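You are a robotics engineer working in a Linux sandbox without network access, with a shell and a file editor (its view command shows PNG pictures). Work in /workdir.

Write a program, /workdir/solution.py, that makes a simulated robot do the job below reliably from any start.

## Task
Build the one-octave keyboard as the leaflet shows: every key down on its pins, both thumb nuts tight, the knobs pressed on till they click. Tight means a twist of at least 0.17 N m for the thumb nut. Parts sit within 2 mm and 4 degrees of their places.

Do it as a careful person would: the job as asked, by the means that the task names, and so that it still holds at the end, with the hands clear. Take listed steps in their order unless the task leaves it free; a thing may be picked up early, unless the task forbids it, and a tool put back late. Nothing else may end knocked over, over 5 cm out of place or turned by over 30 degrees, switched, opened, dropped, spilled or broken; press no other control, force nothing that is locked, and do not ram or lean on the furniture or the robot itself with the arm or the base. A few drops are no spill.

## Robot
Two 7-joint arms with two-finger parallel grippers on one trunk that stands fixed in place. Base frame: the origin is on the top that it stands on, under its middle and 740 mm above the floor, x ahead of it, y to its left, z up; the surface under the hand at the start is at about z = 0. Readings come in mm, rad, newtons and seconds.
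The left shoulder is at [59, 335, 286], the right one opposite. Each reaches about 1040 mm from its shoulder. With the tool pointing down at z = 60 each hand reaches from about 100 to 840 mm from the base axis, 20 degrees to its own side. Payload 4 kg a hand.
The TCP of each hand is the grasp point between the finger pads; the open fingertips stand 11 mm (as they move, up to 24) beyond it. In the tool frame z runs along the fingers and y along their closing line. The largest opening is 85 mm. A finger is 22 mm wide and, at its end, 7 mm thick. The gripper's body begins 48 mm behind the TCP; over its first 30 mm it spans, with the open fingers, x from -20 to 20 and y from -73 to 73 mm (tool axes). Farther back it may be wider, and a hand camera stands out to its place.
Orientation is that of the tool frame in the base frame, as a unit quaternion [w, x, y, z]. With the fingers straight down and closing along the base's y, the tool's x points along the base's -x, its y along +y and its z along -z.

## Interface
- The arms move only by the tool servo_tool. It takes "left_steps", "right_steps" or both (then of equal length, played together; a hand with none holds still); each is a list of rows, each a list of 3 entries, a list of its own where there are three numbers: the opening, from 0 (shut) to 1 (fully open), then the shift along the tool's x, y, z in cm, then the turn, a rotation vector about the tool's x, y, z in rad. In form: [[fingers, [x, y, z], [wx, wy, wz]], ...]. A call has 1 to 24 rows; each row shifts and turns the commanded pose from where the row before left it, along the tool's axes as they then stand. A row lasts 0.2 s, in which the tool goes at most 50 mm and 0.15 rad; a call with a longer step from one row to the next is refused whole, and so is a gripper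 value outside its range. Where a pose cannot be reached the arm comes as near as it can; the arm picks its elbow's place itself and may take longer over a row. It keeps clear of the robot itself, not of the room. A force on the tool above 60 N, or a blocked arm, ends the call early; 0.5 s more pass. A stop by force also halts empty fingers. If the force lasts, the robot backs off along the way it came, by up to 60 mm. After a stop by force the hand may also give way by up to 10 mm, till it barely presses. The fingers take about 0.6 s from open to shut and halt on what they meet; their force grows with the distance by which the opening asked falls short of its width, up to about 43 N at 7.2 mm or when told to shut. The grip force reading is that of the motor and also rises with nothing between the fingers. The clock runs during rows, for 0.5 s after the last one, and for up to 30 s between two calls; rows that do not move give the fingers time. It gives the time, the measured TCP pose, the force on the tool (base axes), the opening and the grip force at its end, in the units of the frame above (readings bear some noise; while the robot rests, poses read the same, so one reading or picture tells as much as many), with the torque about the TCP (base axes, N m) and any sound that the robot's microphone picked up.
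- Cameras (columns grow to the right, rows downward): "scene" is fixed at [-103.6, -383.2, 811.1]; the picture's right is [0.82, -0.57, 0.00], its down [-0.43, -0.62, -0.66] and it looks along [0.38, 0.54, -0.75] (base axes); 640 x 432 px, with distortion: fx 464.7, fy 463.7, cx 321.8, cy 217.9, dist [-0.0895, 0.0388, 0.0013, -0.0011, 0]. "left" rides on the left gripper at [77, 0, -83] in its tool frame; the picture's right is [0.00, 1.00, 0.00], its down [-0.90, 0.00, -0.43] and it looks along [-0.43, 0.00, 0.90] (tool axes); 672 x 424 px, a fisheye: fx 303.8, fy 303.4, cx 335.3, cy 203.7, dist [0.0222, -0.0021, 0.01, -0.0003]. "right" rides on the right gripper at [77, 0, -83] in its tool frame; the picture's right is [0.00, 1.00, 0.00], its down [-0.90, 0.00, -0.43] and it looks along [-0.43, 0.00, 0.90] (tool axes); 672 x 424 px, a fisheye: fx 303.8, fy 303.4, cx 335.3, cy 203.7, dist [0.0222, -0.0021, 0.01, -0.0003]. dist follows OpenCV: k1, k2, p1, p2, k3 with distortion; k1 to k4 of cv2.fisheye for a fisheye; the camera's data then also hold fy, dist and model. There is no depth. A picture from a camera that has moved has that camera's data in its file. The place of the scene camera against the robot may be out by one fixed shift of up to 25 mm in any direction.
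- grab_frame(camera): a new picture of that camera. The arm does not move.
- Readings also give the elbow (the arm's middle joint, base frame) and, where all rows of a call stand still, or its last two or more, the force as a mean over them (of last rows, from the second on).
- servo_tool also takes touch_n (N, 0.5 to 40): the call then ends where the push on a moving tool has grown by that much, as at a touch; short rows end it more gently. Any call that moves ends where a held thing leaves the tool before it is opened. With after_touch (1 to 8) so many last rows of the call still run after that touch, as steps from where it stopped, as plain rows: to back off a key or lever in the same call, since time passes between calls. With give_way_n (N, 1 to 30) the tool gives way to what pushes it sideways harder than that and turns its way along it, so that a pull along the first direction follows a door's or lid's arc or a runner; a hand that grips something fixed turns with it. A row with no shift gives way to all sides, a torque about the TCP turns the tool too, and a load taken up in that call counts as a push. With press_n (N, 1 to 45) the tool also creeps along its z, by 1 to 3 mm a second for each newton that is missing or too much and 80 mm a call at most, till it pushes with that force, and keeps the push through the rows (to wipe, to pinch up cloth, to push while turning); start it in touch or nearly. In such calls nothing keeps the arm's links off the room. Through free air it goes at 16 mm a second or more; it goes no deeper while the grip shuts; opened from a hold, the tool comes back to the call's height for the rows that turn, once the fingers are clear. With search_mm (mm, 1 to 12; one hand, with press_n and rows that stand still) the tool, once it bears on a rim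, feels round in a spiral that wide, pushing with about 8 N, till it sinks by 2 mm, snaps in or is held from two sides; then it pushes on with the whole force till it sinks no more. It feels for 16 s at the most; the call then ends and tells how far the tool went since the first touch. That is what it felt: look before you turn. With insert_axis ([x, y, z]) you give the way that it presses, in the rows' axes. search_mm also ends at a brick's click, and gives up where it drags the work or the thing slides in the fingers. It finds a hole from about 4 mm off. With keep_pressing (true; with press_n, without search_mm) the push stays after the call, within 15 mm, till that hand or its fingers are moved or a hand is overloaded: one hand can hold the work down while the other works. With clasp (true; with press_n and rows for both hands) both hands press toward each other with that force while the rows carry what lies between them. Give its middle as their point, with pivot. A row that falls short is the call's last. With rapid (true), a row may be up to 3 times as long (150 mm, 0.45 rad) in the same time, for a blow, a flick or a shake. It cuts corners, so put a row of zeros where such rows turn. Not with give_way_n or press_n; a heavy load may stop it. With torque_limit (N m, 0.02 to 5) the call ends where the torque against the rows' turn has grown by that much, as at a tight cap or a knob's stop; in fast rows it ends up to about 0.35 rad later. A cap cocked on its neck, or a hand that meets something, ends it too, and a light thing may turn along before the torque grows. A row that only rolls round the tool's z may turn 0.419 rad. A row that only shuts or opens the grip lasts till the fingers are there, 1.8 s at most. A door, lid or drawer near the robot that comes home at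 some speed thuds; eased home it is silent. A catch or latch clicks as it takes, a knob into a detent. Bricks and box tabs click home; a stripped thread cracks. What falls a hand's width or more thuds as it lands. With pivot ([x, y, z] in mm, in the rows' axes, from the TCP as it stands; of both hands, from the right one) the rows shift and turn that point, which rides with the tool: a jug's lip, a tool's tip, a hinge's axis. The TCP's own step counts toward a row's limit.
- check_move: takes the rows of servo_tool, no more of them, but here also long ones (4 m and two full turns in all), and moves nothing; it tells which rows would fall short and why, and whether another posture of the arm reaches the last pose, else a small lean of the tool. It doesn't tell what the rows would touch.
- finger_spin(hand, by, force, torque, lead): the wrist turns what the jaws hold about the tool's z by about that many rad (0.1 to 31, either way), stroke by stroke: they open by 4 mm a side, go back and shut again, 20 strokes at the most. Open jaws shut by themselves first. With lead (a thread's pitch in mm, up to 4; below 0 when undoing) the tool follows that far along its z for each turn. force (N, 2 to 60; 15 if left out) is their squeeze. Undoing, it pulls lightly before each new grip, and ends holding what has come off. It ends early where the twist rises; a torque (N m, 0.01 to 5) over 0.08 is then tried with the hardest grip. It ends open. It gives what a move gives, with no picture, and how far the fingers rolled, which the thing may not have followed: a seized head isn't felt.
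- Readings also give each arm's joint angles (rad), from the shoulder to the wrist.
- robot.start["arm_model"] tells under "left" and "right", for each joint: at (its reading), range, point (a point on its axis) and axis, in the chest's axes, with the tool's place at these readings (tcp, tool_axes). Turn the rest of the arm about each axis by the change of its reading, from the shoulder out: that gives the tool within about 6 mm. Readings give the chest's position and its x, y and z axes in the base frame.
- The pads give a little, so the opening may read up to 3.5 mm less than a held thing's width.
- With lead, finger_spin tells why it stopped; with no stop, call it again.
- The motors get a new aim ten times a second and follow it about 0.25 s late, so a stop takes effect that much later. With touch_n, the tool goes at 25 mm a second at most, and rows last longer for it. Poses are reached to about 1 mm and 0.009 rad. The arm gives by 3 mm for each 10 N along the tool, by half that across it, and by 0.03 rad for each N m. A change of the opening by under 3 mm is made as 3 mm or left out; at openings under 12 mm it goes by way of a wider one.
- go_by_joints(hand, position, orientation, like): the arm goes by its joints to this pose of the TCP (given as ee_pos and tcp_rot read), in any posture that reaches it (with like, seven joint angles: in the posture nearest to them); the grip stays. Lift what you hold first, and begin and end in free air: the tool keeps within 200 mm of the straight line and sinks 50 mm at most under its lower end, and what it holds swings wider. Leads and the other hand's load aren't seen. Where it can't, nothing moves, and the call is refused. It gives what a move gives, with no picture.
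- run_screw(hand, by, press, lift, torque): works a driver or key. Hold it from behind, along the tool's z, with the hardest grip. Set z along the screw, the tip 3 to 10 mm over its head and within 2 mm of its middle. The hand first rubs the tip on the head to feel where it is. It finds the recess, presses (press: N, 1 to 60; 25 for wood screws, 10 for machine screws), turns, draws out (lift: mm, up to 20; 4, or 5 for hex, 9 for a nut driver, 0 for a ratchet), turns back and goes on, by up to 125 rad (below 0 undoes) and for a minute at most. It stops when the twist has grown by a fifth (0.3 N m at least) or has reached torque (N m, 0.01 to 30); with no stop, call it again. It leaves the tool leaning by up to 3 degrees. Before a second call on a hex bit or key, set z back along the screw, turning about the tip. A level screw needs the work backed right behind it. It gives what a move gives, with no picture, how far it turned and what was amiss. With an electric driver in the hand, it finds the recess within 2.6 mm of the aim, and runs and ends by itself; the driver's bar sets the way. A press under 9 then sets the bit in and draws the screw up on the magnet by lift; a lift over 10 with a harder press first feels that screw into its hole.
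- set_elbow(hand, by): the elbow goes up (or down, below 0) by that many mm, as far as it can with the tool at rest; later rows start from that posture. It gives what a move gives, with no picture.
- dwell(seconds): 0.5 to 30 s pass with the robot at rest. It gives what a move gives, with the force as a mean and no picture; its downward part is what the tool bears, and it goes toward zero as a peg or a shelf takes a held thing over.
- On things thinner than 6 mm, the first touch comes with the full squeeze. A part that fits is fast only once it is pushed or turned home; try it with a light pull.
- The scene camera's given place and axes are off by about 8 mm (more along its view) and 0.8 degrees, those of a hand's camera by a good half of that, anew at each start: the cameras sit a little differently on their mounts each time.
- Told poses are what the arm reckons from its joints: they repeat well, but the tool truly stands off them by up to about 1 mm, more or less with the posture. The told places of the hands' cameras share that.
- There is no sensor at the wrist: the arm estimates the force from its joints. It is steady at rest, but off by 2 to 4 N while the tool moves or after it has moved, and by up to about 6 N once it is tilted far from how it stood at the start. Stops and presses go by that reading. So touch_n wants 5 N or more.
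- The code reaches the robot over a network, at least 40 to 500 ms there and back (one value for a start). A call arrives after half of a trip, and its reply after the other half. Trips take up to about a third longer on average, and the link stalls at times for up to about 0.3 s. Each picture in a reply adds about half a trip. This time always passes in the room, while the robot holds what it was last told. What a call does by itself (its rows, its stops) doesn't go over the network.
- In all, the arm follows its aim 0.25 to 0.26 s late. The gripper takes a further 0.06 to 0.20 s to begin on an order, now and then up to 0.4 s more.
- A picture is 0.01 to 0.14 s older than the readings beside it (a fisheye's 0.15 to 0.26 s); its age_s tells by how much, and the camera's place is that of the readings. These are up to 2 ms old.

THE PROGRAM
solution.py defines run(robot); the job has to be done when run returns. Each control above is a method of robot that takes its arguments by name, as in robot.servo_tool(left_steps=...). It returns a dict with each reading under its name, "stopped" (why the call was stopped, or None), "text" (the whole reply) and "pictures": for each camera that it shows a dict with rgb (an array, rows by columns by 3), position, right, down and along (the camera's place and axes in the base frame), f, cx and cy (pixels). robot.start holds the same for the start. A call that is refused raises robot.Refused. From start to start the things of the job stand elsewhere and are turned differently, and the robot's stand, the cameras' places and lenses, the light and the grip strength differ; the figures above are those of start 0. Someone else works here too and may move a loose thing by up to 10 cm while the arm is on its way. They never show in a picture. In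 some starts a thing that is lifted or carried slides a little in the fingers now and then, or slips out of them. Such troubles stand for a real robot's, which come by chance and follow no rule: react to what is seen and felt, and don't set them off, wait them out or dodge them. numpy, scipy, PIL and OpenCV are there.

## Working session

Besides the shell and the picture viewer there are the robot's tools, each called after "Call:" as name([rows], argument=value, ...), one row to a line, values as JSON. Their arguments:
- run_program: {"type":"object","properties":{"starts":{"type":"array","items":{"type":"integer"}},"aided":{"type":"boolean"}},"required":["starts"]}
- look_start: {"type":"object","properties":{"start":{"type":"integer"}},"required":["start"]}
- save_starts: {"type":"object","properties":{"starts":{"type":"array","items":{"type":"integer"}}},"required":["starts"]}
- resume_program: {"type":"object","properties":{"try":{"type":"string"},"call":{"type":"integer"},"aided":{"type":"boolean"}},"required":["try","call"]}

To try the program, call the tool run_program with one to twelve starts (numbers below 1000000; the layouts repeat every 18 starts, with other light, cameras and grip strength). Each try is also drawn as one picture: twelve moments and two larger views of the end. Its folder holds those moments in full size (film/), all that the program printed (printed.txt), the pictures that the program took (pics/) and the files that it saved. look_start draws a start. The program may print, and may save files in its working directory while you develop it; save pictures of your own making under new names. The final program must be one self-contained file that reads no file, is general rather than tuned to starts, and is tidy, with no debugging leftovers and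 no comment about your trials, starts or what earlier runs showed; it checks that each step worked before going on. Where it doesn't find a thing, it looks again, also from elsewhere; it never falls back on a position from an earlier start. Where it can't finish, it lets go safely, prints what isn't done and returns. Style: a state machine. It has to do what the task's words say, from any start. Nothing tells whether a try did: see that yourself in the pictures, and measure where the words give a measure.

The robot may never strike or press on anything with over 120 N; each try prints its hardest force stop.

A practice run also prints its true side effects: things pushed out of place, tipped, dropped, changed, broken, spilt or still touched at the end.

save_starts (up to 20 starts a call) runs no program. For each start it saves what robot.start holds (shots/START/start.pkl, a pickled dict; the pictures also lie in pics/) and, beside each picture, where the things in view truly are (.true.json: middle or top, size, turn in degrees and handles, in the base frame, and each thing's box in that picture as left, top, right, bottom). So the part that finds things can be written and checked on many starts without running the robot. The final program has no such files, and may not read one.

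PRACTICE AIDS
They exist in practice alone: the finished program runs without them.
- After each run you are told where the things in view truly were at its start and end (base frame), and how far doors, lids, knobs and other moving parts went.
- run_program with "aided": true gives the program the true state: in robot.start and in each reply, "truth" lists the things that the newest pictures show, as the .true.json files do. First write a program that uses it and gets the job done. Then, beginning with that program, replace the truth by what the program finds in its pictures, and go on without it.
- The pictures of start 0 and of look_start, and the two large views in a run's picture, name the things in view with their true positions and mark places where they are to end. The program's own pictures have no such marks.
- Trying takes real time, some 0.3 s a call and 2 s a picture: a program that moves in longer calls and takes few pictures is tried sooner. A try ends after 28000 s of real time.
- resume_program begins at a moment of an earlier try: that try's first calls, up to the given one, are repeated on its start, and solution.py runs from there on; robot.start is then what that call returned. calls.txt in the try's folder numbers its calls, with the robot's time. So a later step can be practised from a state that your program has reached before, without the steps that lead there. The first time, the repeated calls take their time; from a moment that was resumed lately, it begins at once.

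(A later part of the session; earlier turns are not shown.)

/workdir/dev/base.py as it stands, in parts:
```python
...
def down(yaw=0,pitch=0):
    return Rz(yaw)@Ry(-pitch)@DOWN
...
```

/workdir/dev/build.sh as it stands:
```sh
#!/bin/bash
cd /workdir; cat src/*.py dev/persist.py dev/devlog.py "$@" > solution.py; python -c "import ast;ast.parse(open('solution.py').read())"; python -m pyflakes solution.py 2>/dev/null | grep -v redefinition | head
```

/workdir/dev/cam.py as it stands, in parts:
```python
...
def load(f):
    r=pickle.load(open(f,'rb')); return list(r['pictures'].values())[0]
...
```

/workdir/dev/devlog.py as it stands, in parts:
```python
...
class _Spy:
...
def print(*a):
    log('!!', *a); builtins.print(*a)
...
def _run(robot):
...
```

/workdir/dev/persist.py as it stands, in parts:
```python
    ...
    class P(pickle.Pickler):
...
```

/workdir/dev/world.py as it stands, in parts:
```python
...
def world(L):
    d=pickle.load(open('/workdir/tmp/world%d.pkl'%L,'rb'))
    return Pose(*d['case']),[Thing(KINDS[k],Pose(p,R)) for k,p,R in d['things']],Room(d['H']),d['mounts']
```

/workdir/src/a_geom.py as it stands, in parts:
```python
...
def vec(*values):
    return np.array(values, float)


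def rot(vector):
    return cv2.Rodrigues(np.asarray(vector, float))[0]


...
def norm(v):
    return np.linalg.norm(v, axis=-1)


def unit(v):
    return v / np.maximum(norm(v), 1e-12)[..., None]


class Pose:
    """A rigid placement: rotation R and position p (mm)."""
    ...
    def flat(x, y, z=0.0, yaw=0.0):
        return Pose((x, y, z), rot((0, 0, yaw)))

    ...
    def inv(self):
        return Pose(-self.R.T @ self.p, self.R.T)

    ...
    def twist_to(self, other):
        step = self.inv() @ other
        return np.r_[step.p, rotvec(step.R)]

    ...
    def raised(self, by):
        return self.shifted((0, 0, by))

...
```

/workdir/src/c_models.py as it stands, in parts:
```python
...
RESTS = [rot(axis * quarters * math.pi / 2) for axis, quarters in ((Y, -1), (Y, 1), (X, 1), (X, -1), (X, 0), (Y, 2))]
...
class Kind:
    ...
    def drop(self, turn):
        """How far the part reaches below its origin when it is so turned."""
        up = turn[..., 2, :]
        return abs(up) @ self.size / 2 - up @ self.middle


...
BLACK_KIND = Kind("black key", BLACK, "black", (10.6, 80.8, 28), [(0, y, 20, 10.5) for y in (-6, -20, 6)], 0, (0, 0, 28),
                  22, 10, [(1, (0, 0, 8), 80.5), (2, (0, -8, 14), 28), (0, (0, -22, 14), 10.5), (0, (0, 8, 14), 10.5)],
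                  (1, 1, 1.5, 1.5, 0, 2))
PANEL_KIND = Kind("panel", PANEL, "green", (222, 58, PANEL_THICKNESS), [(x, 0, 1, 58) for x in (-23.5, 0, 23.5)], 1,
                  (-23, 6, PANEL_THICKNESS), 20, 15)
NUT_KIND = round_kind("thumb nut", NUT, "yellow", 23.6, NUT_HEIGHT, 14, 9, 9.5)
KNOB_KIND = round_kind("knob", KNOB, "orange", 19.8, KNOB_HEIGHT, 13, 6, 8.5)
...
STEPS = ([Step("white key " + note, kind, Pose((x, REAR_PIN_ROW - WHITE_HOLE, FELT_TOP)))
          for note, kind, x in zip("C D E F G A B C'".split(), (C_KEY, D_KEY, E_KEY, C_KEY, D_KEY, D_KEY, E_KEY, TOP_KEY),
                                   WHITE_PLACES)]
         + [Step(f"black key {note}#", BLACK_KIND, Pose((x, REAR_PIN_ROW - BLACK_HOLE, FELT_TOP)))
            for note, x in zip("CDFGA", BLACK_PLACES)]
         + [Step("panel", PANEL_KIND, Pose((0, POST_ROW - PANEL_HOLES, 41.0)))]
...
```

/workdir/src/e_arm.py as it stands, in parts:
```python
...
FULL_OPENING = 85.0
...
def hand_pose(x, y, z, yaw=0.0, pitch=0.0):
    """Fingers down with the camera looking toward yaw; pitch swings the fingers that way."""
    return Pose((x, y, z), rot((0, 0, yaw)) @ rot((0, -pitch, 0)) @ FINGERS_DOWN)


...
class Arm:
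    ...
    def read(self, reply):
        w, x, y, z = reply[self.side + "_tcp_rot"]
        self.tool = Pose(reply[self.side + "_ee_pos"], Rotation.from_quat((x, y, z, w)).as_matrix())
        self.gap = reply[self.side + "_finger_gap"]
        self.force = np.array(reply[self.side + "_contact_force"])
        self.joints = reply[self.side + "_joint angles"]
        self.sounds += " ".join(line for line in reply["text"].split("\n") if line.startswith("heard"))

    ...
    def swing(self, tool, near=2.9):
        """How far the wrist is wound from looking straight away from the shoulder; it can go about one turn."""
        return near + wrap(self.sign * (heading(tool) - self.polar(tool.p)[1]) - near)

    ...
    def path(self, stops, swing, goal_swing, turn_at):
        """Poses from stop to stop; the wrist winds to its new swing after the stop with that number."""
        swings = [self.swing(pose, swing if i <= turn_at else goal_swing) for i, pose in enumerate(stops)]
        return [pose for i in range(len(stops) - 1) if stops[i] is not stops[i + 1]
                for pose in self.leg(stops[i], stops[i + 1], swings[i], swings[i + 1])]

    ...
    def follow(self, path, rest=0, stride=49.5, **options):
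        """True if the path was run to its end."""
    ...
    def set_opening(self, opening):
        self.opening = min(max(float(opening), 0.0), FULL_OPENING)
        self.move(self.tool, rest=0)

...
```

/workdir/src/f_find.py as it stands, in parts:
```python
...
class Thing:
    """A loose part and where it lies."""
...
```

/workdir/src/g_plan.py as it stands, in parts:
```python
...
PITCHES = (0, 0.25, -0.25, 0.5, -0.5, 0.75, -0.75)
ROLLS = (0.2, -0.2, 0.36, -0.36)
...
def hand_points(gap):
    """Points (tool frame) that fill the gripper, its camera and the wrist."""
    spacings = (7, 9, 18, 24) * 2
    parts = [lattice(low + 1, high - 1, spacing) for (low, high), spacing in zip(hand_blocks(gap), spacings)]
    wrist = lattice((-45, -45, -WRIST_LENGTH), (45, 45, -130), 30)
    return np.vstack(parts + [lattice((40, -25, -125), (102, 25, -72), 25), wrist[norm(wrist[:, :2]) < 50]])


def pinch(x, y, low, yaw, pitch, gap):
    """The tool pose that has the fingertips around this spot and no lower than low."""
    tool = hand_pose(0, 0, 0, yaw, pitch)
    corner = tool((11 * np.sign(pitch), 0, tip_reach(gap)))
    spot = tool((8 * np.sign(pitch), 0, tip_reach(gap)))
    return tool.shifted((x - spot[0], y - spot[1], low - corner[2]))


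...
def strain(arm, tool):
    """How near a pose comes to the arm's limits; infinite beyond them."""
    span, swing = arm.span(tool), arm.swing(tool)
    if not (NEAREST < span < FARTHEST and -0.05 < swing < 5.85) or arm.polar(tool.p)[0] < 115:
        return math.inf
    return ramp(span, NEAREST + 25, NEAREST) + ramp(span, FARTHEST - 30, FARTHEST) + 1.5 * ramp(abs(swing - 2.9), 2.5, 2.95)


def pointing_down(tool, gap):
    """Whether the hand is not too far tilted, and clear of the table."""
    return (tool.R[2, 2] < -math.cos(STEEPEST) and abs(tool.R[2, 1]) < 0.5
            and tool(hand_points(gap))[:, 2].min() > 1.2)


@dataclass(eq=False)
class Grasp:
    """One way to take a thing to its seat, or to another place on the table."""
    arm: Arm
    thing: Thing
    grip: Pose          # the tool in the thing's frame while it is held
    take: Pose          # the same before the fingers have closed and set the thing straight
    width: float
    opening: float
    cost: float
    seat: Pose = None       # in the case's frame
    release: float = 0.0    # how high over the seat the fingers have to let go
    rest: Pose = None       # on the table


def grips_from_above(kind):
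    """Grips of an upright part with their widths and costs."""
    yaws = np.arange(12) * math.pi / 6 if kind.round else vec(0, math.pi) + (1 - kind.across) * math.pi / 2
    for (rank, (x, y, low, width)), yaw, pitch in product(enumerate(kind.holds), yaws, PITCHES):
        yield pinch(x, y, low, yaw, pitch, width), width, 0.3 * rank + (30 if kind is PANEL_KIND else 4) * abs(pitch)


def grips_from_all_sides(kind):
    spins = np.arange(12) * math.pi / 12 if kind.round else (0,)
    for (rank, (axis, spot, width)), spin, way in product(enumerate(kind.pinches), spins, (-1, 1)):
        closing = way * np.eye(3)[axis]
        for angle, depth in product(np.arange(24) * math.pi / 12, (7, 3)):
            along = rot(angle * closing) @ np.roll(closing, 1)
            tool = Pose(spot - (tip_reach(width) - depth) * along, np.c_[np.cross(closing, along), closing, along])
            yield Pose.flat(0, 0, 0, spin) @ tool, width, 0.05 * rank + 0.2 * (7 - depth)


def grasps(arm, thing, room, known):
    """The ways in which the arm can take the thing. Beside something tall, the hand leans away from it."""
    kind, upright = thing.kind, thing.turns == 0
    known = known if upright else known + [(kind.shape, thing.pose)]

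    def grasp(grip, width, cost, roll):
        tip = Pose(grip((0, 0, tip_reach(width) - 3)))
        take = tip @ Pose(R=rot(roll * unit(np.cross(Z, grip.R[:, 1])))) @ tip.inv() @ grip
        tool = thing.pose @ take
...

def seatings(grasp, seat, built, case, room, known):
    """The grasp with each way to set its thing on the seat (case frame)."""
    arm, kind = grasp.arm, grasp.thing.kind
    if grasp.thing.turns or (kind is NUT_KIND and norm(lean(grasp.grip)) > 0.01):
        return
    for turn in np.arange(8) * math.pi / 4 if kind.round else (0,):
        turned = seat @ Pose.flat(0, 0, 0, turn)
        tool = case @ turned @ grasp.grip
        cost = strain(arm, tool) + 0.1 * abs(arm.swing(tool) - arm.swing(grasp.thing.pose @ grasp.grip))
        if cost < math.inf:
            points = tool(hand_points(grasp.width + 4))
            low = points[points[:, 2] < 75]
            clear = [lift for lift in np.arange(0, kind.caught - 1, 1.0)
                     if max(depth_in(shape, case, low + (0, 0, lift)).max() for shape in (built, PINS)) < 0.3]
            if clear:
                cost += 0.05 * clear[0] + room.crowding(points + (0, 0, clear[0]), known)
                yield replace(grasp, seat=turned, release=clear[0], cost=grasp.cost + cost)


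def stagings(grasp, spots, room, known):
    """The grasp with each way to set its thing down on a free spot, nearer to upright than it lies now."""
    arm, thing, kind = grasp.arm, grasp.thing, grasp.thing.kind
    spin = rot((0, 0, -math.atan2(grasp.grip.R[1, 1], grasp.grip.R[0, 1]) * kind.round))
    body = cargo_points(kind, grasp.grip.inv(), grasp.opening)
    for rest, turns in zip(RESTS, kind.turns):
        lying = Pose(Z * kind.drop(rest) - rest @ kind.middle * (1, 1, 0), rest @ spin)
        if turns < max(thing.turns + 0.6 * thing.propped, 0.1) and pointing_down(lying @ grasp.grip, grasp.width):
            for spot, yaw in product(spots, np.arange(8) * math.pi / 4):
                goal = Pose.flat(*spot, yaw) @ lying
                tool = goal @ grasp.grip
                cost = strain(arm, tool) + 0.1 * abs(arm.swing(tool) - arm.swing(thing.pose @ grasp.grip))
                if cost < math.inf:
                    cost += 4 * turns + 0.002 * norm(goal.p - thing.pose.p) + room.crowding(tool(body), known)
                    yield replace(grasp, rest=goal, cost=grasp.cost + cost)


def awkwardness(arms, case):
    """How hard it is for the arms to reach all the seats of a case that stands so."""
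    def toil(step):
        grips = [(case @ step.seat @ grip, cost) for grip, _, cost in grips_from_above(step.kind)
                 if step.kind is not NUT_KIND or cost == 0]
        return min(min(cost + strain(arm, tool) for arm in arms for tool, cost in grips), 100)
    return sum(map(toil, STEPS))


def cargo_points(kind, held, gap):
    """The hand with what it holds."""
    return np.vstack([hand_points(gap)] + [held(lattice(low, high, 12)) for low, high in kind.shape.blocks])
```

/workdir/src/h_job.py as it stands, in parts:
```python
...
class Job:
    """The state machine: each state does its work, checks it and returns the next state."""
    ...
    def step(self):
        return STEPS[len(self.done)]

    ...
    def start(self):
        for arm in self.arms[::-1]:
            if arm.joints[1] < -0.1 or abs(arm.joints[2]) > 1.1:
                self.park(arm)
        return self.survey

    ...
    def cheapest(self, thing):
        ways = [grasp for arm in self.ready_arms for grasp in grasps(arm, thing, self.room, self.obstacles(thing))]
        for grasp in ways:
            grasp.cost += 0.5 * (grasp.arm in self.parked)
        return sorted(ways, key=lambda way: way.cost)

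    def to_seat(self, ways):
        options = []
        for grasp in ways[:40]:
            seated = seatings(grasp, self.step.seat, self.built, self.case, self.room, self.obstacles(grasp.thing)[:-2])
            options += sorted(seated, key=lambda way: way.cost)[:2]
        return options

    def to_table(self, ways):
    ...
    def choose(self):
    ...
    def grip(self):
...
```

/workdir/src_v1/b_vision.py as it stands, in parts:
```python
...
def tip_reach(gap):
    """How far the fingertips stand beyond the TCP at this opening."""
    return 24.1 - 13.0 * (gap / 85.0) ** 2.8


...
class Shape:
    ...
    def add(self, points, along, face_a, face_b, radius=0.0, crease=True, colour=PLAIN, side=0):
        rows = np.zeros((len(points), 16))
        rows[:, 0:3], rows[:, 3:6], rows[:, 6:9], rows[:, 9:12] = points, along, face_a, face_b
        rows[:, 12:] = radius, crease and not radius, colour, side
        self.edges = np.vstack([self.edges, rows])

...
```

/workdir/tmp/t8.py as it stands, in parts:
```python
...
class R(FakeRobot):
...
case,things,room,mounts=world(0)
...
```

```bash
cd /workdir && sed -n 260,520p src/h_job.py; cat tmp/t8.py tmp/drop.py dev/world.py
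```

```text
            grasp.cost += 0.5 * (grasp.arm in self.parked)
        return sorted(ways, key=lambda way: way.cost)

    def to_seat(self, ways):
        options = []
        for grasp in ways[:40]:
            seated = seatings(grasp, self.step.seat, self.built, self.case, self.room, self.obstacles(grasp.thing)[:-2])
            options += sorted(seated, key=lambda way: way.cost)[:2]
        return options

    def to_table(self, ways):
        options, thing = [], ways[0].thing
        spots = self.room.free_spots(self.obstacles(thing), thing.pose.p)
        for grasp in ways:
            if len(options) < 40:
                staged = stagings(grasp, spots, self.room, self.obstacles(thing))
                options += sorted(staged, key=lambda way: way.cost)[:3]
        return options

    def options(self):
        """The ways to go on with this step, best first. A part that lies on others is cleared first."""
        things = [thing for thing in self.things if thing.kind is self.step.kind]
        for group in ([thing for thing in things if thing.propped], [thing for thing in things if not thing.propped]):
            ways = [some for thing in group if (some := self.cheapest(thing))]
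            yield from sorted((way for some in ways for way in self.to_seat(some)), key=lambda way: way.cost)[:14]
            for grasp in sorted((way for some in ways for way in self.to_table(some)), key=lambda way: way.cost)[:14]:
                self.things.remove(grasp.thing)
                onward = self.cheapest(Thing(grasp.thing.kind, grasp.rest))
                leads_on = onward and (self.to_table if onward[0].thing.turns else self.to_seat)(onward)
                self.things.append(grasp.thing)
                if leads_on:
                    yield grasp

    def choose(self):
        if not any(thing.kind is self.step.kind for thing in self.things):
            return self.survey
        for grasp in self.options():
            arm, thing = grasp.arm, grasp.thing
            self.use(arm)
            take, put = thing.pose @ grasp.take, (grasp.rest or self.case @ grasp.seat) @ grasp.grip
            look, hover = arm.within_reach(take.backed(LOOK_HEIGHT)), put.raised(thing.kind.entry + HOVER_HEIGHT)
            arm.opening = grasp.opening
            self.path = self.route(arm, look, TRAVEL_HEIGHT, but=thing)
            onward = arm.leg(take.raised(45), hover, arm.swing(take), arm.swing(put))
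            if self.path and arm.can_follow(self.path + [take, take.raised(45)] + onward + [put]):
                self.grasp = grasp
                note("chosen", self.step.name, grasp)
                return self.approach
        for arm in self.arms:
            self.park(arm)
            arm.straighten()
        return self.setback("out of reach", self.survey)

    def approach(self):
        thing = self.grasp.thing
        self.parked.discard(self.arm)
        if not self.arm.follow(self.path, rest=2):
            self.back_off()
            return self.setback("the way to it was blocked", self.survey)
        views, others = [self.arm.look()], self.visible(thing)
        seen = refit(views, thing, others)
        if not (thing.turns or thing.propped):
            rivals = identify(views, WHITE_KINDS if thing.kind in WHITE_KINDS else [thing.kind], thing.pose, others)
            seen = max([seen] + rivals, key=lambda rival: rival.merit + 0.1 * rival.resembles(thing) - 0.2 * (rival is seen))
        note("seen", seen, thing.pose.twist_to(seen.pose))
        if seen.merit < LEAST_MERIT:
            return self.mislay(thing, "no longer where it was")
        same = seen.resembles(thing)
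        thing.kind, thing.pose = seen.kind, seen.pose
        return self.grip if same else self.setback("not as it was seen before", self.choose)

    def grip(self):
        arm, grasp = self.arm, self.grasp
        tool = grasp.thing.pose @ grasp.take
        if not (arm.move(tool.backed(20), touch_n=TOUCH) and arm.move(tool.backed(3), touch_n=TOUCH)
                and arm.settle(tool, touch_n=TOUCH)):
            self.back_off()
            grasp.thing.shunned.append(grasp.take)
            return self.setback("something is in the way of the fingers", self.choose)
        arm.set_opening(0)
        if abs(arm.gap - grasp.width) > 3:
            arm.set_opening(max(grasp.opening, arm.gap + 6))
            self.back_off()
            return self.mislay(grasp.thing, "the fingers did not get it")
        self.held = grasp.grip.nudged(tool.twist_to(arm.tool) * (1, 0, 1, 0, 1, 0)).inv()
        self.things.remove(grasp.thing)
        if grasp.thing.kind is PANEL_KIND:     # its stand stays behind
            self.room = Room(np.maximum(self.room.heights, height_map([(PANEL, grasp.thing.pose.raised(-5))])))
        self.tries, self.home, arm.sounds = 0, False, ""
        return self.carry

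    def carry(self):
        arrived = self.bring(self.step.kind.entry + HOVER_HEIGHT)
        if self.lost_grip():
            return self.dropped
        return self.align if arrived else self.setback("could not be brought to its place", self.put_back)

    def set_down(self):
        arm, grasp = self.arm, self.grasp
        if arm.move(self.over_goal(6), touch_n=TOUCH):
            arm.move(self.over_goal(-0.5), touch_n=6, stride=1.5)
        if self.lost_grip():
            return self.dropped
        arm.set_opening(grasp.width + 9)
        self.things.append(Thing(grasp.thing.kind, grasp.rest))
        self.held = None
        self.back_off()
        return self.setback("set down, to be gripped anew", self.choose)

    def put_back(self):
        self.grasp.seat, self.grasp.rest = None, self.grasp.thing.pose
        self.bring(15)
        self.set_down()
        return self.survey if self.setbacks <= MOST_SETBACKS else self.finish

    def dropped(self):
        self.lost, self.held = self.arm.tool @ self.held, None
        self.back_off()
        return self.setback("it slipped from the fingers", self.search)

    # ---- states that fit a part

    def align(self):
        arm, kind = self.arm, self.step.kind
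        view = arm.look()
        guess = arm.tool @ self.held
        fit = fit_held(view, kind, guess, arm.tool)
        note("held", guess.twist_to(fit.pose), fit.support, merit([view], kind.shape, fit.pose))
        if fit.support > 0.4:
            self.held = arm.tool.inv() @ fit.pose
        if self.grasp.rest:
            return self.set_down
        case = fit_shape([view], self.built, self.case, (1.5, 1.5, 0.4, 0.001, 0.001, 0.006), (5, 3, 2, 2),
                         [(kind.shape, fit.pose)])
        note("case", self.case.twist_to(case.pose), case.support, case.count)
        if fit.support <= 0.4 or case.support <= 0.4:
            arm.move(arm.tool)
            return self.dropped if self.lost_grip() else self.setback("cannot be seen over its place", self.put_back)
        self.case = case.pose
        return self.insert

    def insert(self):
        arm, grasp, kind = self.arm, self.grasp, self.step.kind
        free = arm.settle(self.over_goal(kind.entry + 2), touch_n=TOUCH)
        if free and not kind.round:
            free = arm.move(self.over_goal(kind.caught + 4), touch_n=TOUCH)
        if free:
            arm.move(self.over_goal(grasp.release), touch_n=TOUCH, stride=3)
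        if kind.round and self.tries and not self.lost_grip() and arm.tool.p[2] > self.over_goal(kind.caught).p[2]:
            arm.feel_for_hole()
        left = arm.tool.p[2] - self.over_goal(0).p[2]
        note("inserted", left, self.over_goal(left).twist_to(arm.tool), arm.force)
        if self.lost_grip():
            return self.dropped
        if left < kind.caught:
            self.tries = 0
            return self.tighten if kind is NUT_KIND else self.release
        arm.move(self.over_goal(kind.entry + HOVER_HEIGHT), rest=2)
        self.tries += 1
        return self.align if self.tries < 5 else self.setback("does not go on its pins", self.put_back)

    def release(self):
        self.arm.set_opening(self.grasp.width + (8 if self.step.kind.round else 4.5))
        self.held = None
        return self.press

    def press(self):
        arm, grasp, kind = self.arm, self.grasp, self.step.kind
        tool = self.case @ grasp.seat @ pinch(*kind.top, heading(grasp.grip), -lean(grasp.grip)[1], 0)
        arm.move(arm.tool.raised(tool.p[2] + kind.caught + 6 - arm.tool.p[2]), rest=0)
        arm.set_opening(0)
        arm.move(tool.raised(kind.caught))
        for force in (26, 36) if kind is KNOB_KIND else (TOUCH, 18):
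            arm.move(tool.raised(-8 - force / 2), touch_n=force, stride=2.5)
            left = arm.tool.p[2] - tool.p[2]
            note("pressed", force, left, arm.force, arm.sounds)
            arm.move(tool.raised(kind.caught), rest=0)
            self.home = "snap" in arm.sounds if kind is KNOB_KIND else abs(left) < 1.8
            if self.home:
                break
        return self.check

    def tighten(self):
        """The nut is tight when a fresh try no longer turns it."""
        arm, self.held = self.arm, None
        lowest = (self.case @ self.grasp.seat @ self.grasp.grip).p[2] + 1.5
        for _ in range(7):
            rolled, stopped = arm.spin(NUT_TORQUE)
            twisted = "torque" in stopped
            self.home = twisted and rolled < 3
            if self.home or (stopped and not twisted):
                break
            if arm.tool.p[2] < lowest - 0.5:
                arm.move(arm.tool.raised(lowest - arm.tool.p[2]))
        return self.check

    def check(self):
        arm, kind = self.arm, self.step.kind
        seat = self.case @ self.grasp.seat
        arm.move(arm.within_reach(arm.tool.raised((seat @ self.grasp.grip).p[2] + LOOK_HEIGHT - arm.tool.p[2])), rest=0)
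        arm.opening = max(self.grasp.opening, 40)
        arm.move(arm.tool, rest=4)
        if self.home and self.sits([arm.look()], kind, seat, [(self.built, self.case)]):
            return self.accept
        self.lost = seat
        return self.setback("does not sit right", self.search)

    @staticmethod
    def sits(views, kind, seat, others):
        tilt = 0.001 if kind.round else 0.02
        pose = fit_shape(views, kind.shape, seat, (0.5, 0.5, 3, tilt, tilt, 0.005), (6, 4, 3, 2), others).pose
        off = seat.twist_to(pose)
        note("checked", off, merit(views, kind.shape, pose, others))
        return (merit(views, kind.shape, pose, others) > LEAST_MERIT and max(abs(off[:3])) < 2
                and norm(off[3:]) < math.radians(4))

    def accept(self):
        self.built = self.built.joined(self.step.kind.shape, self.step.seat.p)
        self.done.append(self.step)
        self.grasp, self.lost, self.home, self.setbacks = None, None, False, 0
        return self.choose if len(self.done) < len(STEPS) else self.inspect

    def inspect(self):
        arm = min(self.ready_arms, key=lambda arm: abs(arm.polar(self.case.p)[0] - 430) + 200 * (arm in self.parked))
        views = self.view_closely(arm, self.case.p, 37)
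        if views:
            case = fit_shape(views, self.built, self.case, (2, 2, 1, 0.002, 0.002, 0.01), (5, 3, 2, 2)).pose
            parts = {step: (step.kind.shape, case @ step.seat) for step in STEPS}
            for step in STEPS:
                others = [(CASE, case)] + [part for other, part in parts.items() if other is not step]
                if not self.sits(views, step.kind, case @ step.seat, others):
                    print(f"{step.name}: not clearly seen on its seat at the end")
        return self.finish

    def finish(self):
        if self.held is not None:
            self.put_back()
        for arm in self.arms:
            self.park(arm)
        if len(self.done) < len(STEPS):
            print("Not done:", ", ".join(step.name for step in STEPS[len(self.done):]))

    def refused(self, state, refusal):
        """The state to go on with after the robot refused a call."""
        if state == self.finish or len(self.done) == len(STEPS):
            return None if state == self.finish else self.finish
        return self.setback(f"the robot refused: {refusal}", self.survey if self.held is None else self.put_back)


def run(robot):
    job = Job(robot)
    state = job.start
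    while state:
        try:
            state = state()
        except robot.Refused as refusal:
            state = job.refused(state, refusal)
exec(open('/workdir/dev/world.py').read())
class R(FakeRobot):
    Refused=KeyError
case,things,room,mounts=world(0)
job=Job(R); job.case,job.room=case,room
for a in job.arms: a.calibrated=True
for k,(kind,idx) in enumerate(((C_KEY,0),(D_KEY,1),(BLACK_KIND,8),(NUT_KIND,14),(KNOB_KIND,16))):
  for ri in ((0,5) if not kind.round else (2,5)):
    job.done=STEPS[:idx]; rest=RESTS[ri]
    t=Thing(kind,Pose.flat(250,-60,0,0.7)@Pose(Z*kind.drop(rest),rest@rot((0,0,0.3*kind.round))))
    job.things=[o for o in things if o.kind is not kind and norm(o.pose.p-t.pose.p)>130]+[t]
    for n in range(4):
        t0=time.time(); g=next(job.options(),None)
        if g is None: print(kind.name,ri,'NONE'); break
        print(kind.name,ri,'turns',g.thing.turns,g.thing.propped,g.arm.side,'cost %.1f'%g.cost,'w',g.width,g.grip((0,0,17)).round(),lean(g.thing.pose@g.take)[:2].round(2),g.rest and (g.rest.p.round(),g.rest.R[2].round(1),lean(g.rest@g.grip)[:2].round(2)),'t%.0f'%(time.time()-t0))
        if not g.rest: break
        job.things[-1]=Thing(kind,g.rest)
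# dev: drop every part once on the way
STEPS[:] = [STEPS[i] for i in (0, 1, 8, 13, 14, 16)]
_rng = None; _dropped = set(); _carry = Job.carry
def carry(self):
    global _rng
    _rng = _rng or np.random.default_rng(int(abs(self.first_case.p[0]) * 1000))
    if self.step in _dropped or (self.step.kind is PANEL_KIND and _rng.random() < 0.5): return _carry(self)
    _dropped.add(self.step); arm = self.arm; follow = arm.follow
    def cut(path, rest=0, stride=49.5, **o):
        del arm.follow
        k = int(_rng.integers(2, len(path) + 1)); follow(path[:k])
        if self.step.kind is not PANEL_KIND and _rng.random() < 0.75:
            t = arm.tool.raised(20); follow([t, Pose(t.p, rot(unit(_rng.normal(size=3) * (1, 1, 0)) * _rng.uniform(0.3, 0.9)) @ t.R)])
        arm.set_opening(self.grasp.width + 20); arm.set_opening(0); return False
    arm.follow = cut
    return _carry(self)
Job.carry = carry
exec(open('/workdir/dev/dv.py').read())
KINDS=WHITE_KINDS+[BLACK_KIND,PANEL_KIND,NUT_KIND,KNOB_KIND]
class FakeRobot:
    start=pickle.load(open('/workdir/shots/0/start.pkl','rb'))
def world(L):
    d=pickle.load(open('/workdir/tmp/world%d.pkl'%L,'rb'))
    return Pose(*d['case']),[Thing(KINDS[k],Pose(p,R)) for k,p,R in d['things']],Room(d['H']),d['mounts']
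```

```bash
cd /workdir && cat > tmp/t9.py <<'EOF'
exec(open('/workdir/dev/world.py').read())
for kind in (C_KEY,BLACK_KIND,NUT_KIND,KNOB_KIND):
    print(kind.name)
    G=list(grips_from_all_sides(kind))
    ok={}
    for ri,rest in enumerate(RESTS):
        s=set()
        for gi,(g,w,c) in enumerate(G):
            spin = rot((0, 0, -math.atan2(g.R[1, 1], g.R[0, 1]) * kind.round))
            lying = Pose(Z * kind.drop(rest) - rest @ kind.middle * (1, 1, 0), rest @ spin)
            if pointing_down(lying@g,w): s.add(gi)
        ok[ri]=s
    for a in range(6): print([len(ok[a]&ok[b]) for b in range(6)])
for w in (10,16,22):
  for pitch in (0.52,0.785,-0.785,1.05,-1.05):
    t=hand_pose(0,0,0,0,pitch); spot=t((0,0,tip_reach(w)-7)); P=t(hand_points(w)); print(w,pitch,round(spot[2]-P[:,2].min(),1), hand_points(w)[P[:,2].argmin()])
EOF
python tmp/t9.py
```

```text
white key
[44, 0, 3, 4, 0, 0]
[0, 110, 30, 26, 0, 0]
[3, 30, 280, 0, 0, 0]
[4, 26, 0, 268, 0, 0]
[0, 0, 0, 0, 24, 0]
[0, 0, 0, 0, 0, 24]
black key
[4, 0, 0, 0, 0, 0]
[0, 4, 0, 0, 0, 0]
[0, 0, 100, 0, 16, 16]
[0, 0, 0, 104, 16, 16]
[0, 0, 16, 16, 66, 0]
[0, 0, 16, 16, 0, 92]
thumb nut
[0, 0, 0, 0, 0, 0]
[0, 0, 0, 0, 0, 0]
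[0, 0, 240, 0, 0, 0]
[0, 0, 0, 240, 0, 0]
[0, 0, 0, 0, 144, 0]
[0, 0, 0, 0, 0, 24]
knob
[0, 0, 0, 0, 0, 0]
[0, 0, 0, 0, 0, 0]
[0, 0, 144, 0, 0, 0]
[0, 0, 0, 144, 0, 0]
[0, 0, 0, 0, 96, 0]
[0, 0, 0, 0, 0, 96]
10 0.52 11.5 [11.     5.2   24.068]
10 0.785 12.7 [11.     5.2   24.068]
10 -0.785 12.7 [-11.      5.2    24.068]
10 1.05 44.2 [102. -25. -72.]
10 -1.05 13.0 [-11.      5.2    24.068]
16 0.52 11.5 [11.     8.2   23.979]
16 0.785 12.7 [11.     8.2   23.979]
16 -0.785 12.7 [-11.      8.2    23.979]
16 1.05 44.2 [102. -25. -72.]
16 -1.05 13.0 [-11.      8.2    23.979]
22 0.52 11.5 [11.    11.2   23.805]
22 0.785 12.7 [11.    11.2   23.805]
22 -0.785 12.7 [-11.     11.2    23.805]
22 1.05 44.3 [102. -25. -72.]
22 -1.05 13.0 [-11.     11.2    23.805]
```

```bash
cd /workdir && python - <<'EOF'
import re
p='src/g_plan.py'; s=open(p).read()
a=s.index('@dataclass(eq=False)\nclass Grasp'); b=s.index('def seatings')
new='''@dataclass(eq=False)
class Grasp:
    """One way to take a thing to its seat, or to another place on the table."""
    arm: Arm
    thing: Thing
    grip: Pose          # the tool in the thing's frame while it is held
    take: Pose          # the same before the fingers have closed and set the thing straight
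    lying: Pose         # how the thing can be set down from this grip
    width: float
    opening: float
    cost: float
    seat: Pose = None       # in the case's frame
    release: float = 0.0    # how high over the seat the fingers have to let go
    rest: Pose = None       # on the table


def grips_from_above(kind):
    """Grips of an upright part, each with its width, its cost and the way that it sets the part down."""
    yaws = np.arange(12) * math.pi / 6 if kind.round else vec(0, math.pi) + (1 - kind.across) * math.pi / 2
    for (rank, (x, y, low, width)), yaw, pitch in product(enumerate(kind.holds), yaws, PITCHES):
        cost = 0.3 * rank + (30 if kind is PANEL_KIND else 4) * abs(pitch)
        yield pinch(x, y, low, yaw, pitch, width), width, cost, Pose()


def grips_to_turn(thing):
    """The same for a part that lies wrong. The fingers go as deep as the table lets them before and after the turn."""
    kind, up = thing.kind, thing.pose.R[2]
    spins = math.atan2(up[1], up[0]) + np.arange(12) * math.pi / 6 if kind.round else (0,)
    rests = [(rest, turns) for rest, turns in zip(RESTS, kind.turns) if turns < thing.turns + 0.6 * thing.propped]
    for (rank, (axis, spot, width)), (rest, turns), spin in product(enumerate(kind.pinches), rests, spins):
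        frame = rot((0, 0, spin))
        rest = rest @ frame.T
        if abs(frame[:, axis] @ rest[2]) > 0.1 or abs(frame[:, axis] @ up) > (0.25 if kind.round else 0.5):
            continue
        lying = Pose(Z * kind.drop(rest @ frame) - rest @ kind.middle * (1, 1, 0), rest)
        for way, pitch in product((-1, 1), np.arange(-4, 5) * math.pi / 12):
            closing = way * frame[:, axis]
            along = -rot(pitch * closing) @ rest[2]
            side, tip = np.cross(closing, along), spot + 7 * along
            for pose in (thing.pose, lying):
                upward = unit(pose.R[2] - closing * (closing @ pose.R[2]))
                tip = tip + upward * max(0, 2.2 + 11 * abs(side @ upward) + (width / 2 + 8) * abs(closing @ pose.R[2])
                                         - pose(tip)[2])
            depth = (tip - spot) @ along
            if depth > -4:
                yield (Pose(tip - tip_reach(width) * along, np.c_[side, closing, along]), width,
                       0.05 * rank + 0.2 * (7 - depth) + 4 * turns, lying)


def grasps(arm, thing, room, known):
    """The ways in which the arm can take the thing. Beside something tall, the hand leans away from it."""
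    kind, upright = thing.kind, thing.turns == 0
    known = known if upright else known + [(kind.shape, thing.pose)]

    def grasp(grip, width, cost, lying, roll):
        tip = Pose(grip((0, 0, tip_reach(width) - 3)))
        take = tip @ Pose(R=rot(roll * unit(np.cross(Z, grip.R[:, 1])))) @ tip.inv() @ grip
        tool = thing.pose @ take
        cost += 5 * abs(roll) + strain(arm, tool)
        cost += 8 * sum(norm(take.twist_to(other) * (1, 1, 1, 40, 40, 40)) < 6 for other in thing.shunned)
        if cost < math.inf and pointing_down(tool, width):
            gaps = [(min(width + spare + round(10 * abs(roll)), FULL_OPENING), toll) for spare, toll in ((14, 0), (8, 0.4))]
            crowding, opening = min((room.crowding(tool(hand_points(gap)), known) + toll, gap) for gap, toll in gaps)
            return Grasp(arm, thing, grip, take, lying, width, opening, cost + crowding * (1 + len(thing.shunned)))
    grips = list(grips_from_above(kind) if upright else grips_to_turn(thing))
    ways = [way for grip in grips if (way := grasp(*grip, 0))]
    if upright and kind.across == 0 and min((way.cost for way in ways), default=9) > 1.5:
        ways += [way for grip in grips for roll in ROLLS if (way := grasp(*grip, roll))]
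    return ways


'''
s=s[:a]+new+s[b:]
a=s.index('def stagings'); b=s.index('def awkwardness')
new='''def stagings(grasp, spots, room, known):
    """The grasp with each way to set its thing down on a free spot."""
    arm, thing = grasp.arm, grasp.thing
    body = cargo_points(thing.kind, grasp.grip.inv(), grasp.opening)
    if pointing_down(grasp.lying @ grasp.grip, grasp.width):
        for spot, yaw in product(spots, np.arange(8) * math.pi / 4):
            goal = Pose.flat(*spot, yaw) @ grasp.lying
            tool = goal @ grasp.grip
            cost = strain(arm, tool) + 0.1 * abs(arm.swing(tool) - arm.swing(thing.pose @ grasp.grip))
            if cost < math.inf:
                cost += 0.002 * norm(goal.p - thing.pose.p) + room.crowding(tool(body), known)
                yield replace(grasp, rest=goal, cost=grasp.cost + cost)


'''
s=s[:a]+new+s[b:]
s=s.replace("for grip, _, cost in grips_from_above(step.kind)","for grip, _, cost, _ in grips_from_above(step.kind)")
open(p,'w').write(s)
EOF
time python tmp/t8.py
```

```text
white key 0 turns 2 False right cost 5.0 w 16 [  2. -40.   8.] [-0.   -0.52] (array([ 286., -102.,   64.]), array([0., 1., 0.]), array([-0.  ,  1.05])) t3
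white key 0 turns 1 False left cost 0.9 w 16.799999999999997 [-3.  5. 15.] [ 0.   -0.52] (array([ 286., -108.,    0.]), array([0., 0., 1.]), array([-0.  ,  1.05])) t2
white key 0 turns 0 False right cost 0.2 w 16.799999999999997 [-3. 15. 16.] [0. 0.] None t0
white key 5 turns 2 False right cost 5.1 w 16.799999999999997 [-3. 50.  1.] [0.   1.05] (array([160., -50.,  64.]), array([0., 1., 0.]), array([-0.  , -0.52])) t2
white key 5 turns 1 False right cost 7.3 w 16.799999999999997 [-3. 30. 15.] [ 0.   -0.52] (array([152., -20.,   0.]), array([0., 0., 1.]), array([-0.  ,  1.05])) t2
white key 5 turns 0 False left cost 0.0 w 16.799999999999997 [-3. 15. 16.] [0. 0.] None t0
white key 0 turns 2 False right cost 4.8 w 16 [ 4. 50.  8.] [0.   1.05] (array([ 286., -102.,   64.]), array([0., 1., 0.]), array([-0.  , -0.52])) t2
white key 0 turns 1 False left cost 0.9 w 11.2 [ 0.  5. 15.] [ 0.   -0.52] (array([ 286., -108.,    0.]), array([0., 0., 1.]), array([-0.  ,  1.05])) t1
white key 0 turns 0 False right cost 0.2 w 11.2 [ 0. 15. 16.] [0. 0.] None t0
white key 5 turns 2 False right cost 5.0 w 11.2 [ 0. 50.  1.] [0.   1.05] (array([160., -50.,  64.]), array([0., 1., 0.]), array([-0.  , -0.52])) t2
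white key 5 turns 1 False right cost 10.0 w 11.2 [ 0. 30. 15.] [ 0.   -0.52] (array([152., -20.,   0.]), array([0., 0., 1.]), array([-0.  ,  1.05])) t1
white key 5 turns 0 False left cost 0.0 w 11.2 [ 0. 15. 16.] [0. 0.] None t0
black key 0 turns 1 False left cost 2.5 w 80.5 [-1.  0. 10.] [ 0.   -0.52] (array([ 182., -120.,    0.]), array([0., 0., 1.]), array([-0.  ,  1.05])) t1
black key 0 turns 0 False left cost 0.3 w 10.5 [ 0. -6. 27.] [0. 0.] None t0
black key 5 turns 2 False left cost 5.4 w 80.5 [ 4.  0. 18.] [-0.   -0.52] (array([ 192., -110.,    5.]), array([1., 0., 0.]), array([-0.  ,  1.05])) t1
black key 5 turns 1 False left cost 2.4 w 80.5 [-1.  0. 10.] [-0.   -0.52] (array([ 182., -120.,    0.]), array([0., 0., 1.]), array([-0.  ,  1.05])) t1
black key 5 turns 0 False left cost 0.3 w 10.5 [ 0. -6. 27.] [0. 0.] None t0
thumb nut 2 turns 1 False right cost 1.0 w 23.6 [ 1.  2. 15.] [-0.   -0.52] (array([ 280., -108.,    0.]), array([0., 0., 1.]), array([0.  , 1.05])) t2
thumb nut 2 turns 0 False left cost 0.0 w 23.6 [ 0.  0. 11.] [0. 0.] None t1
thumb nut 5 turns 2 False right cost 5.8 w 23.6 [-1. -2. -1.] [0.   1.05] (array([ 275., -103.,   12.]), array([-0.3, -1. ,  0. ]), array([-0.  , -0.52])) t3
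thumb nut 5 turns 1 False right cost 1.0 w 23.6 [-1. -2. 15.] [ 0.   -0.52] (array([ 282., -108.,    0.]), array([0., 0., 1.]), array([0.  , 1.05])) t2
thumb nut 5 turns 0 False left cost 0.0 w 23.6 [ 0.  0. 11.] [0. 0.] None t1
knob 2 turns 1 False right cost 1.5 w 19.8 [ 1.  4. 15.] [-0.   -0.52] (array([ 280., -108.,    0.]), array([0., 0., 1.]), array([0.  , 1.05])) t2
knob 2 turns 0 False left cost 0.0 w 19.8 [ 0.  0. 11.] [0. 0.] None t1
knob 5 turns 2 False right cost 5.6 w 19.8 [-2. -5.  3.] [-0.   -0.52] (array([ 274., -102.,   10.]), array([-0.3, -1. ,  0. ]), array([0.  , 1.05])) t3
knob 5 turns 1 False right cost 1.4 w 19.8 [-1. -4. 15.] [ 0.   -0.52] (array([ 282., -108.,    0.]), array([0., 0., 1.]), array([0.  , 1.05])) t2
knob 5 turns 0 False left cost 0.0 w 19.8 [ 0.  0. 11.] [0. 0.] None t1
real	0m38.888s
user	0m37.683s
sys	0m1.276s
```

```bash
cd /workdir && python - <<'EOF'
p='src/h_job.py'; s=open(p).read()
a=s.index('    def options(self):'); b=s.index('    def choose(self):')
new='''    def cost_after(self, grasp):
        """What the grasp costs together with the next one, from where it sets its thing down."""
        self.things.remove(grasp.thing)
        ways = self.cheapest(Thing(grasp.thing.kind, grasp.rest))
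        onward = ways and (self.to_table if ways[0].thing.turns else self.to_seat)(ways)
        self.things.append(grasp.thing)
        return grasp.cost + min((way.cost for way in onward), default=math.inf)

    def options(self):
        """The ways to go on with this step, best first. A part that lies on others is cleared first."""
        things = [thing for thing in self.things if thing.kind is self.step.kind]
        for group in ([thing for thing in things if thing.propped], [thing for thing in things if not thing.propped]):
            ways = [some for thing in group if (some := self.cheapest(thing))]
            yield from sorted((way for some in ways for way in self.to_seat(some)), key=lambda way: way.cost)[:14]
            staged = sorted((way for some in ways for way in self.to_table(some)), key=lambda way: way.cost)
            for batch in (staged[:6], staged[6:12], staged[12:18]):
                costs = {way: self.cost_after(way) for way in batch}
                yield from sorted((way for way in batch if costs[way] < math.inf), key=costs.get)

'''
s=s[:a]+new+s[b:]
open(p,'w').write(s)
p='src/g_plan.py'; s=open(p).read()
s=s.replace('''            depth = (tip - spot) @ along
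            if depth > -4:
                yield (Pose(tip - tip_reach(width) * along, np.c_[side, closing, along]), width,
                       0.05 * rank + 0.2 * (7 - depth) + 4 * turns, lying)
''','''            depth, slant = (tip - spot) @ along, 1 + max(along @ up, along @ rest[2])
            if depth > -4:
                yield (Pose(tip - tip_reach(width) * along, np.c_[side, closing, along]), width,
                       0.05 * rank + 0.2 * (7 - depth) + 3 * slant + 4 * turns, lying)
''')
open(p,'w').write(s)
EOF
time python tmp/t8.py; ls shots; cat dev/devlog.py dev/persist.py
```

```text
white key 0 turns 2 False right cost 6.0 w 16 [  4. -40.   8.] [-0.   -0.79] (array([160., -38.,  64.]), array([0., 1., 0.]), array([-0.  ,  0.79])) t6
white key 0 turns 1 False left cost 2.1 w 16.799999999999997 [-3. 30. 15.] [ 0.   -0.79] (array([152., -16.,   0.]), array([0., 0., 1.]), array([-0.  ,  0.79])) t4
white key 0 turns 0 False right cost 0.1 w 16.799999999999997 [-3. 15. 16.] [0. 0.] None t0
white key 5 turns 2 False right cost 6.2 w 16.799999999999997 [-3. 50.  1.] [-0.    0.79] (array([ 286., -114.,   64.]), array([0., 1., 0.]), array([-0.  , -0.79])) t9
white key 5 turns 1 False right cost 2.0 w 16.799999999999997 [-3.  5. 15.] [ 0.   -0.79] (array([ 286., -108.,    0.]), array([0., 0., 1.]), array([-0.  ,  0.79])) t4
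white key 5 turns 0 False left cost 0.0 w 16.799999999999997 [-3. 15. 16.] [0. 0.] None t1
white key 0 turns 2 False right cost 5.9 w 16 [ 4. 50.  8.] [-0.   -0.79] (array([160., -38.,  64.]), array([0., 1., 0.]), array([-0.  ,  0.79])) t8
white key 0 turns 1 False left cost 2.1 w 11.2 [ 0. 30. 15.] [ 0.   -0.79] (array([152., -16.,   0.]), array([0., 0., 1.]), array([-0.  ,  0.79])) t4
white key 0 turns 0 False right cost 0.1 w 11.2 [ 0. 15. 16.] [0. 0.] None t1
white key 5 turns 2 False right cost 6.2 w 11.2 [ 0. 50.  1.] [ 0.   -0.79] (array([ 286., -114.,   64.]), array([0., 1., 0.]), array([-0.  ,  0.79])) t9
white key 5 turns 1 False right cost 2.0 w 11.2 [ 0.  5. 15.] [ 0.   -0.79] (array([ 286., -108.,    0.]), array([0., 0., 1.]), array([-0.  ,  0.79])) t4
white key 5 turns 0 False left cost 0.0 w 11.2 [ 0. 15. 16.] [0. 0.] None t0
black key 0 turns 1 False left cost 4.1 w 80.5 [-1.  0. 10.] [ 0.   -0.52] (array([154., -44.,   0.]), array([0., 0., 1.]), array([0.  , 1.05])) t2
black key 0 turns 0 False right cost 0.1 w 10.5 [ 0. -6. 27.] [0. 0.] None t0
black key 5 turns 2 False left cost 6.6 w 80.5 [ 2.  0. 16.] [-0.   -0.79] (array([ 192., -110.,    5.]), array([1., 0., 0.]), array([-0.  ,  0.79])) t3
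black key 5 turns 1 False left cost 3.9 w 80.5 [-1.  0. 10.] [-0.   -0.52] (array([ 182., -120.,    0.]), array([0., 0., 1.]), array([-0.  ,  1.05])) t2
black key 5 turns 0 False left cost 0.3 w 10.5 [ 0. -6. 27.] [0. 0.] None t0
thumb nut 2 turns 1 False right cost 2.2 w 23.6 [ 1.  3. 15.] [0.   0.79] (array([ 280., -108.,    0.]), array([0., 0., 1.]), array([ 0.  , -0.79])) t5
thumb nut 2 turns 0 False left cost 0.0 w 23.6 [ 0.  0. 11.] [0. 0.] None t1
thumb nut 5 turns 2 False right cost 6.9 w 23.6 [-1. -3. -1.] [0.   0.79] (array([ 275., -103.,   12.]), array([-0.3, -1. ,  0. ]), array([ 0.  , -0.79])) t6
thumb nut 5 turns 1 False right cost 2.2 w 23.6 [-1. -3. 15.] [-0.    0.79] (array([ 282., -108.,    0.]), array([0., 0., 1.]), array([ 0.  , -0.79])) t6
thumb nut 5 turns 0 False left cost 0.0 w 23.6 [ 0.  0. 11.] [0. 0.] None t1
knob 2 turns 1 False right cost 2.7 w 19.8 [ 1.  5. 15.] [0.   0.79] (array([ 280., -108.,    0.]), array([0., 0., 1.]), array([ 0.  , -0.79])) t7
knob 2 turns 0 False left cost 0.0 w 19.8 [ 0.  0. 11.] [0. 0.] None t1
knob 5 turns 2 False right cost 6.6 w 19.8 [-1. -5.  2.] [0.   0.79] (array([ 274., -102.,   10.]), array([-0.3, -1. ,  0. ]), array([ 0.  , -0.79])) t7
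knob 5 turns 1 False right cost 2.7 w 19.8 [-1. -5. 15.] [-0.    0.79] (array([ 282., -108.,    0.]), array([0., 0., 1.]), array([ 0.  , -0.79])) t8
knob 5 turns 0 False left cost 0.0 w 19.8 [ 0.  0. 11.] [0. 0.] None t1
0
1
10
11
12
13
14
15
16
17
18
2
3
36
4
5
54
6
7
8
9


# ---- dev only: logging
import builtins, pickle, time
_log = open('log.txt', 'w')
np.set_printoptions(precision=2, suppress=True, linewidth=200)
def log(*a):
    builtins.print(*a, file=_log, flush=True)
def desc(p): return '%s yaw %.1f up %s' % (p.p, math.degrees(p.yaw), np.round(p.R[2], 2))
def tw(a, b): return a.twist_to(b) * [1, 1, 1, 1e3, 1e3, 1e3]
def extra(r):
    return [l[:230] for l in r['text'].split('\n') if not l.startswith(('left_', 'right_', 'chest', 'clock', 'truth', 'left joints allow', 'right joints allow'))]
_N = dict(views=0, calls=0)
class _Spy:
    def __init__(self, robot): self._r = robot; self.start = robot.start; self.Refused = robot.Refused
    def __getattr__(self, name):
        f = getattr(self._r, name)
        def call(**k):
            _N['calls'] += 1
            try: r = f(**k)
            except self.Refused as e:
                log('#%d' % _N['calls'], name, 'REFUSED', str(e)[:300]); raise
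            if name == 'check_move':
                if 'short' in r['text']: log('#%d' % _N['calls'], 'check', r['text'][:260])
            elif name != 'grab_frame':
                s = k.get('hand') or ('left' if 'left_steps' in k else 'right')
                o = {a: b for a, b in k.items() if not a.endswith('_steps') and a != 'hand'}
                log('#%d' % _N['calls'], s[0], name if name != 'servo_tool' else '%d rows' % len(k[s + '_steps']), o or '', 't=%.1f' % r['clock'], r[s + '_ee_pos'], 'F', r[s + '_contact_force'], 'gap %.1f/%.0f' % (r[s + '_finger_gap'], r[s + '_grip_force']), 'J', np.round(r[s + '_joint angles'], 1), extra(r) or '')
            return r
        return call
_look = Arm.look
def _saving_look(self):
    pic = self.robot.grab_frame(camera=self.side)["pictures"][self.side]
    name = 'v%03d' % _N['views']; _N['views'] += 1
    pickle.dump(dict(pic=pic, p=self.tool.p, R=self.tool.R, gap=self.gap, side=self.side, mount=CAMERA_MOUNT.twist_to(self.mount)), open(name + '.pkl', 'wb'))
    log('#%d' % _N['calls'], 'look', name)
    return View(pic, self.tool, self.mount, self.gap)
Arm.look = _saving_look
def _fmt(a):
    if isinstance(a, Pose): return desc(a)
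    if isinstance(a, Thing): return '<%s%s %s m%.2f>' % (a.kind.name, WHITE_KINDS.index(a.kind) if a.kind in WHITE_KINDS else '', desc(a.pose), a.merit)
    if isinstance(a, Grasp): return '%s %s grip %s lean %s open %.0f rel %.0f cost %.2f%s' % (a.arm.side, _fmt(a.thing), a.grip.p.round(), lean(a.thing.pose @ a.take)[:2], a.opening, a.release, a.cost, ' -> %s lean %s' % (desc(a.rest), lean(a.rest @ a.grip)[:2]) if a.rest else '')
    if isinstance(a, (list, tuple)): return '[' + (',\n    ' if a and isinstance(a[0], Thing) else ', ').join(_fmt(x) for x in a) + ']'
    if isinstance(a, np.ndarray) and a.shape == (6,): return str(a * [1, 1, 1, 1e3, 1e3, 1e3])
    if isinstance(a, (float, np.floating)): return '%.2f' % a
    return str(a)
def note(*a): log('  >>', *[_fmt(x) for x in a])
def print(*a):
    log('!!', *a); builtins.print(*a)
_states = open('states.pkl', 'wb')
def _dump(job, name):
    pickle.dump((_N['calls'], _N['views'], name, freeze(job, _N.setdefault('big', []))), _states); _states.flush()
def _run(robot):
    job = Job(robot); state = job.start; t0 = time.time()
    if RESUME:
        name, blob, bigs = pickle.loads(zlib.decompress(base64.b64decode(RESUME)))
        job = thaw(blob, lambda i: bigs[i], robot); state = getattr(job, name)
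        for a in job.arms: a.read(robot.start)
    while state:
        log('== %s (%d done) real %.0f cpu %.0f' % (state.__name__, len(job.done), time.time() - t0, time.process_time())); _dump(job, state.__name__)
        if len(job.done) >= STOP_AFTER and state.__name__ == 'choose': break
        try: state = state()
        except robot.Refused as refusal: state = job.refused(state, refusal)
STOP_AFTER, RESUME = 99, None
def run(robot):
    _run(_Spy(robot))


# ---- dev only: freezing the job's state
import base64, io, pickle, zlib
def _named():
    g = globals(); d = {k: g[k] for k in 'Pose Thing Grasp Arm Room Job Shape CASE C_KEY D_KEY E_KEY TOP_KEY BLACK_KIND PANEL_KIND NUT_KIND KNOB_KIND CASE_KIND'.split()}
    d.update({s.name: s for s in STEPS}); return d
def freeze(job, bigs):
    names = {id(v): k for k, v in _named().items()}; f = io.BytesIO()
    class P(pickle.Pickler):
        def persistent_id(self, o):
            if id(o) in names: return ('g', names[id(o)])
            if o is job.robot: return ('robot', 0)
            if o is job.views: return ('views', 0)
            if o is job.built: return ('built', 0)
            if o is job.room or (o is job.table and o is not None):
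                for i, b in enumerate(bigs):
                    if b is o: break
                else:
                    i = len(bigs); bigs.append(o)
                    np.savez_compressed('big%d.npz' % i, a=o.heights.astype(np.uint16) if o is job.room else o[::10, ::10].astype(np.float16))
                return ('room' if o is job.room else 'table', i)
    P(f).dump(job); return f.getvalue()
def thaw(blob, big, robot):
    class U(pickle.Unpickler):
        def persistent_load(self, k):
            if k[0] == 'g': return _named()[k[1]]
            if k[0] == 'room': return Room(big(k[1]).astype(np.float32))
            if k[0] == 'table': return cv2.resize(big(k[1]).astype(np.float32), GROUND.shape[1::-1])
            return dict(robot=robot, views=[], built=CASE)[k[0]]
    job = U(io.BytesIO(blob)).load()
    for s in job.done: job.built = job.built.joined(s.kind.shape, s.seat.p)
    return job
real	1m41.285s
user	1m38.631s
sys	0m2.812s
```

```bash
cd /workdir && cat > dev/mkdrop.py <<'EOF'
import sys,pickle
keys=[tuple(round(v) for v in pickle.load(open('/workdir/shots/%s/start.pkl'%s,'rb'))['left_ee_pos']) for s in sys.argv[1:]]
open('/workdir/tmp/drop.py','w').write('''
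# dev: drop every part once on the way
_rng = None; _dropped = set(); _carry = Job.carry
def carry(self):
    global _rng
    _rng = _rng or np.random.default_rng(int(abs(self.first_case.p[0]) * 1000))
    if self.step in _dropped or (self.step.kind is PANEL_KIND and _rng.random() < 0.5): return _carry(self)
    _dropped.add(self.step); arm = self.arm; follow = arm.follow
    def cut(path, rest=0, stride=49.5, **o):
        del arm.follow
        k = int(_rng.integers(2, len(path) + 1)); follow(path[:k])
        if self.step.kind is not PANEL_KIND and _rng.random() < 0.75:
            t = arm.tool.raised(20); follow([t, Pose(t.p, rot(unit(_rng.normal(size=3) * (1, 1, 0)) * _rng.uniform(0.3, 0.9)) @ t.R)])
        arm.set_opening(self.grasp.width + 20); arm.set_opening(0); return False
    arm.follow = cut
    return _carry(self)
def run(robot):
    if any(norm(vec(*robot.start['left_ee_pos']) - k) < 2 for k in %r):
        Job.carry = carry; STEPS[:] = [STEPS[i] for i in (0, 1, 8, 13, 14, 16)]
    _run(_Spy(robot))
'''%keys)
print(keys)
EOF
python dev/mkdrop.py 0 1 3 4 7 8 && dev/build.sh tmp/drop.py
```

```text
[(418, 191, 264), (559, 493, 247), (461, 426, 336), (424, 177, 321), (431, 160, 294), (447, 108, 289)]
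```

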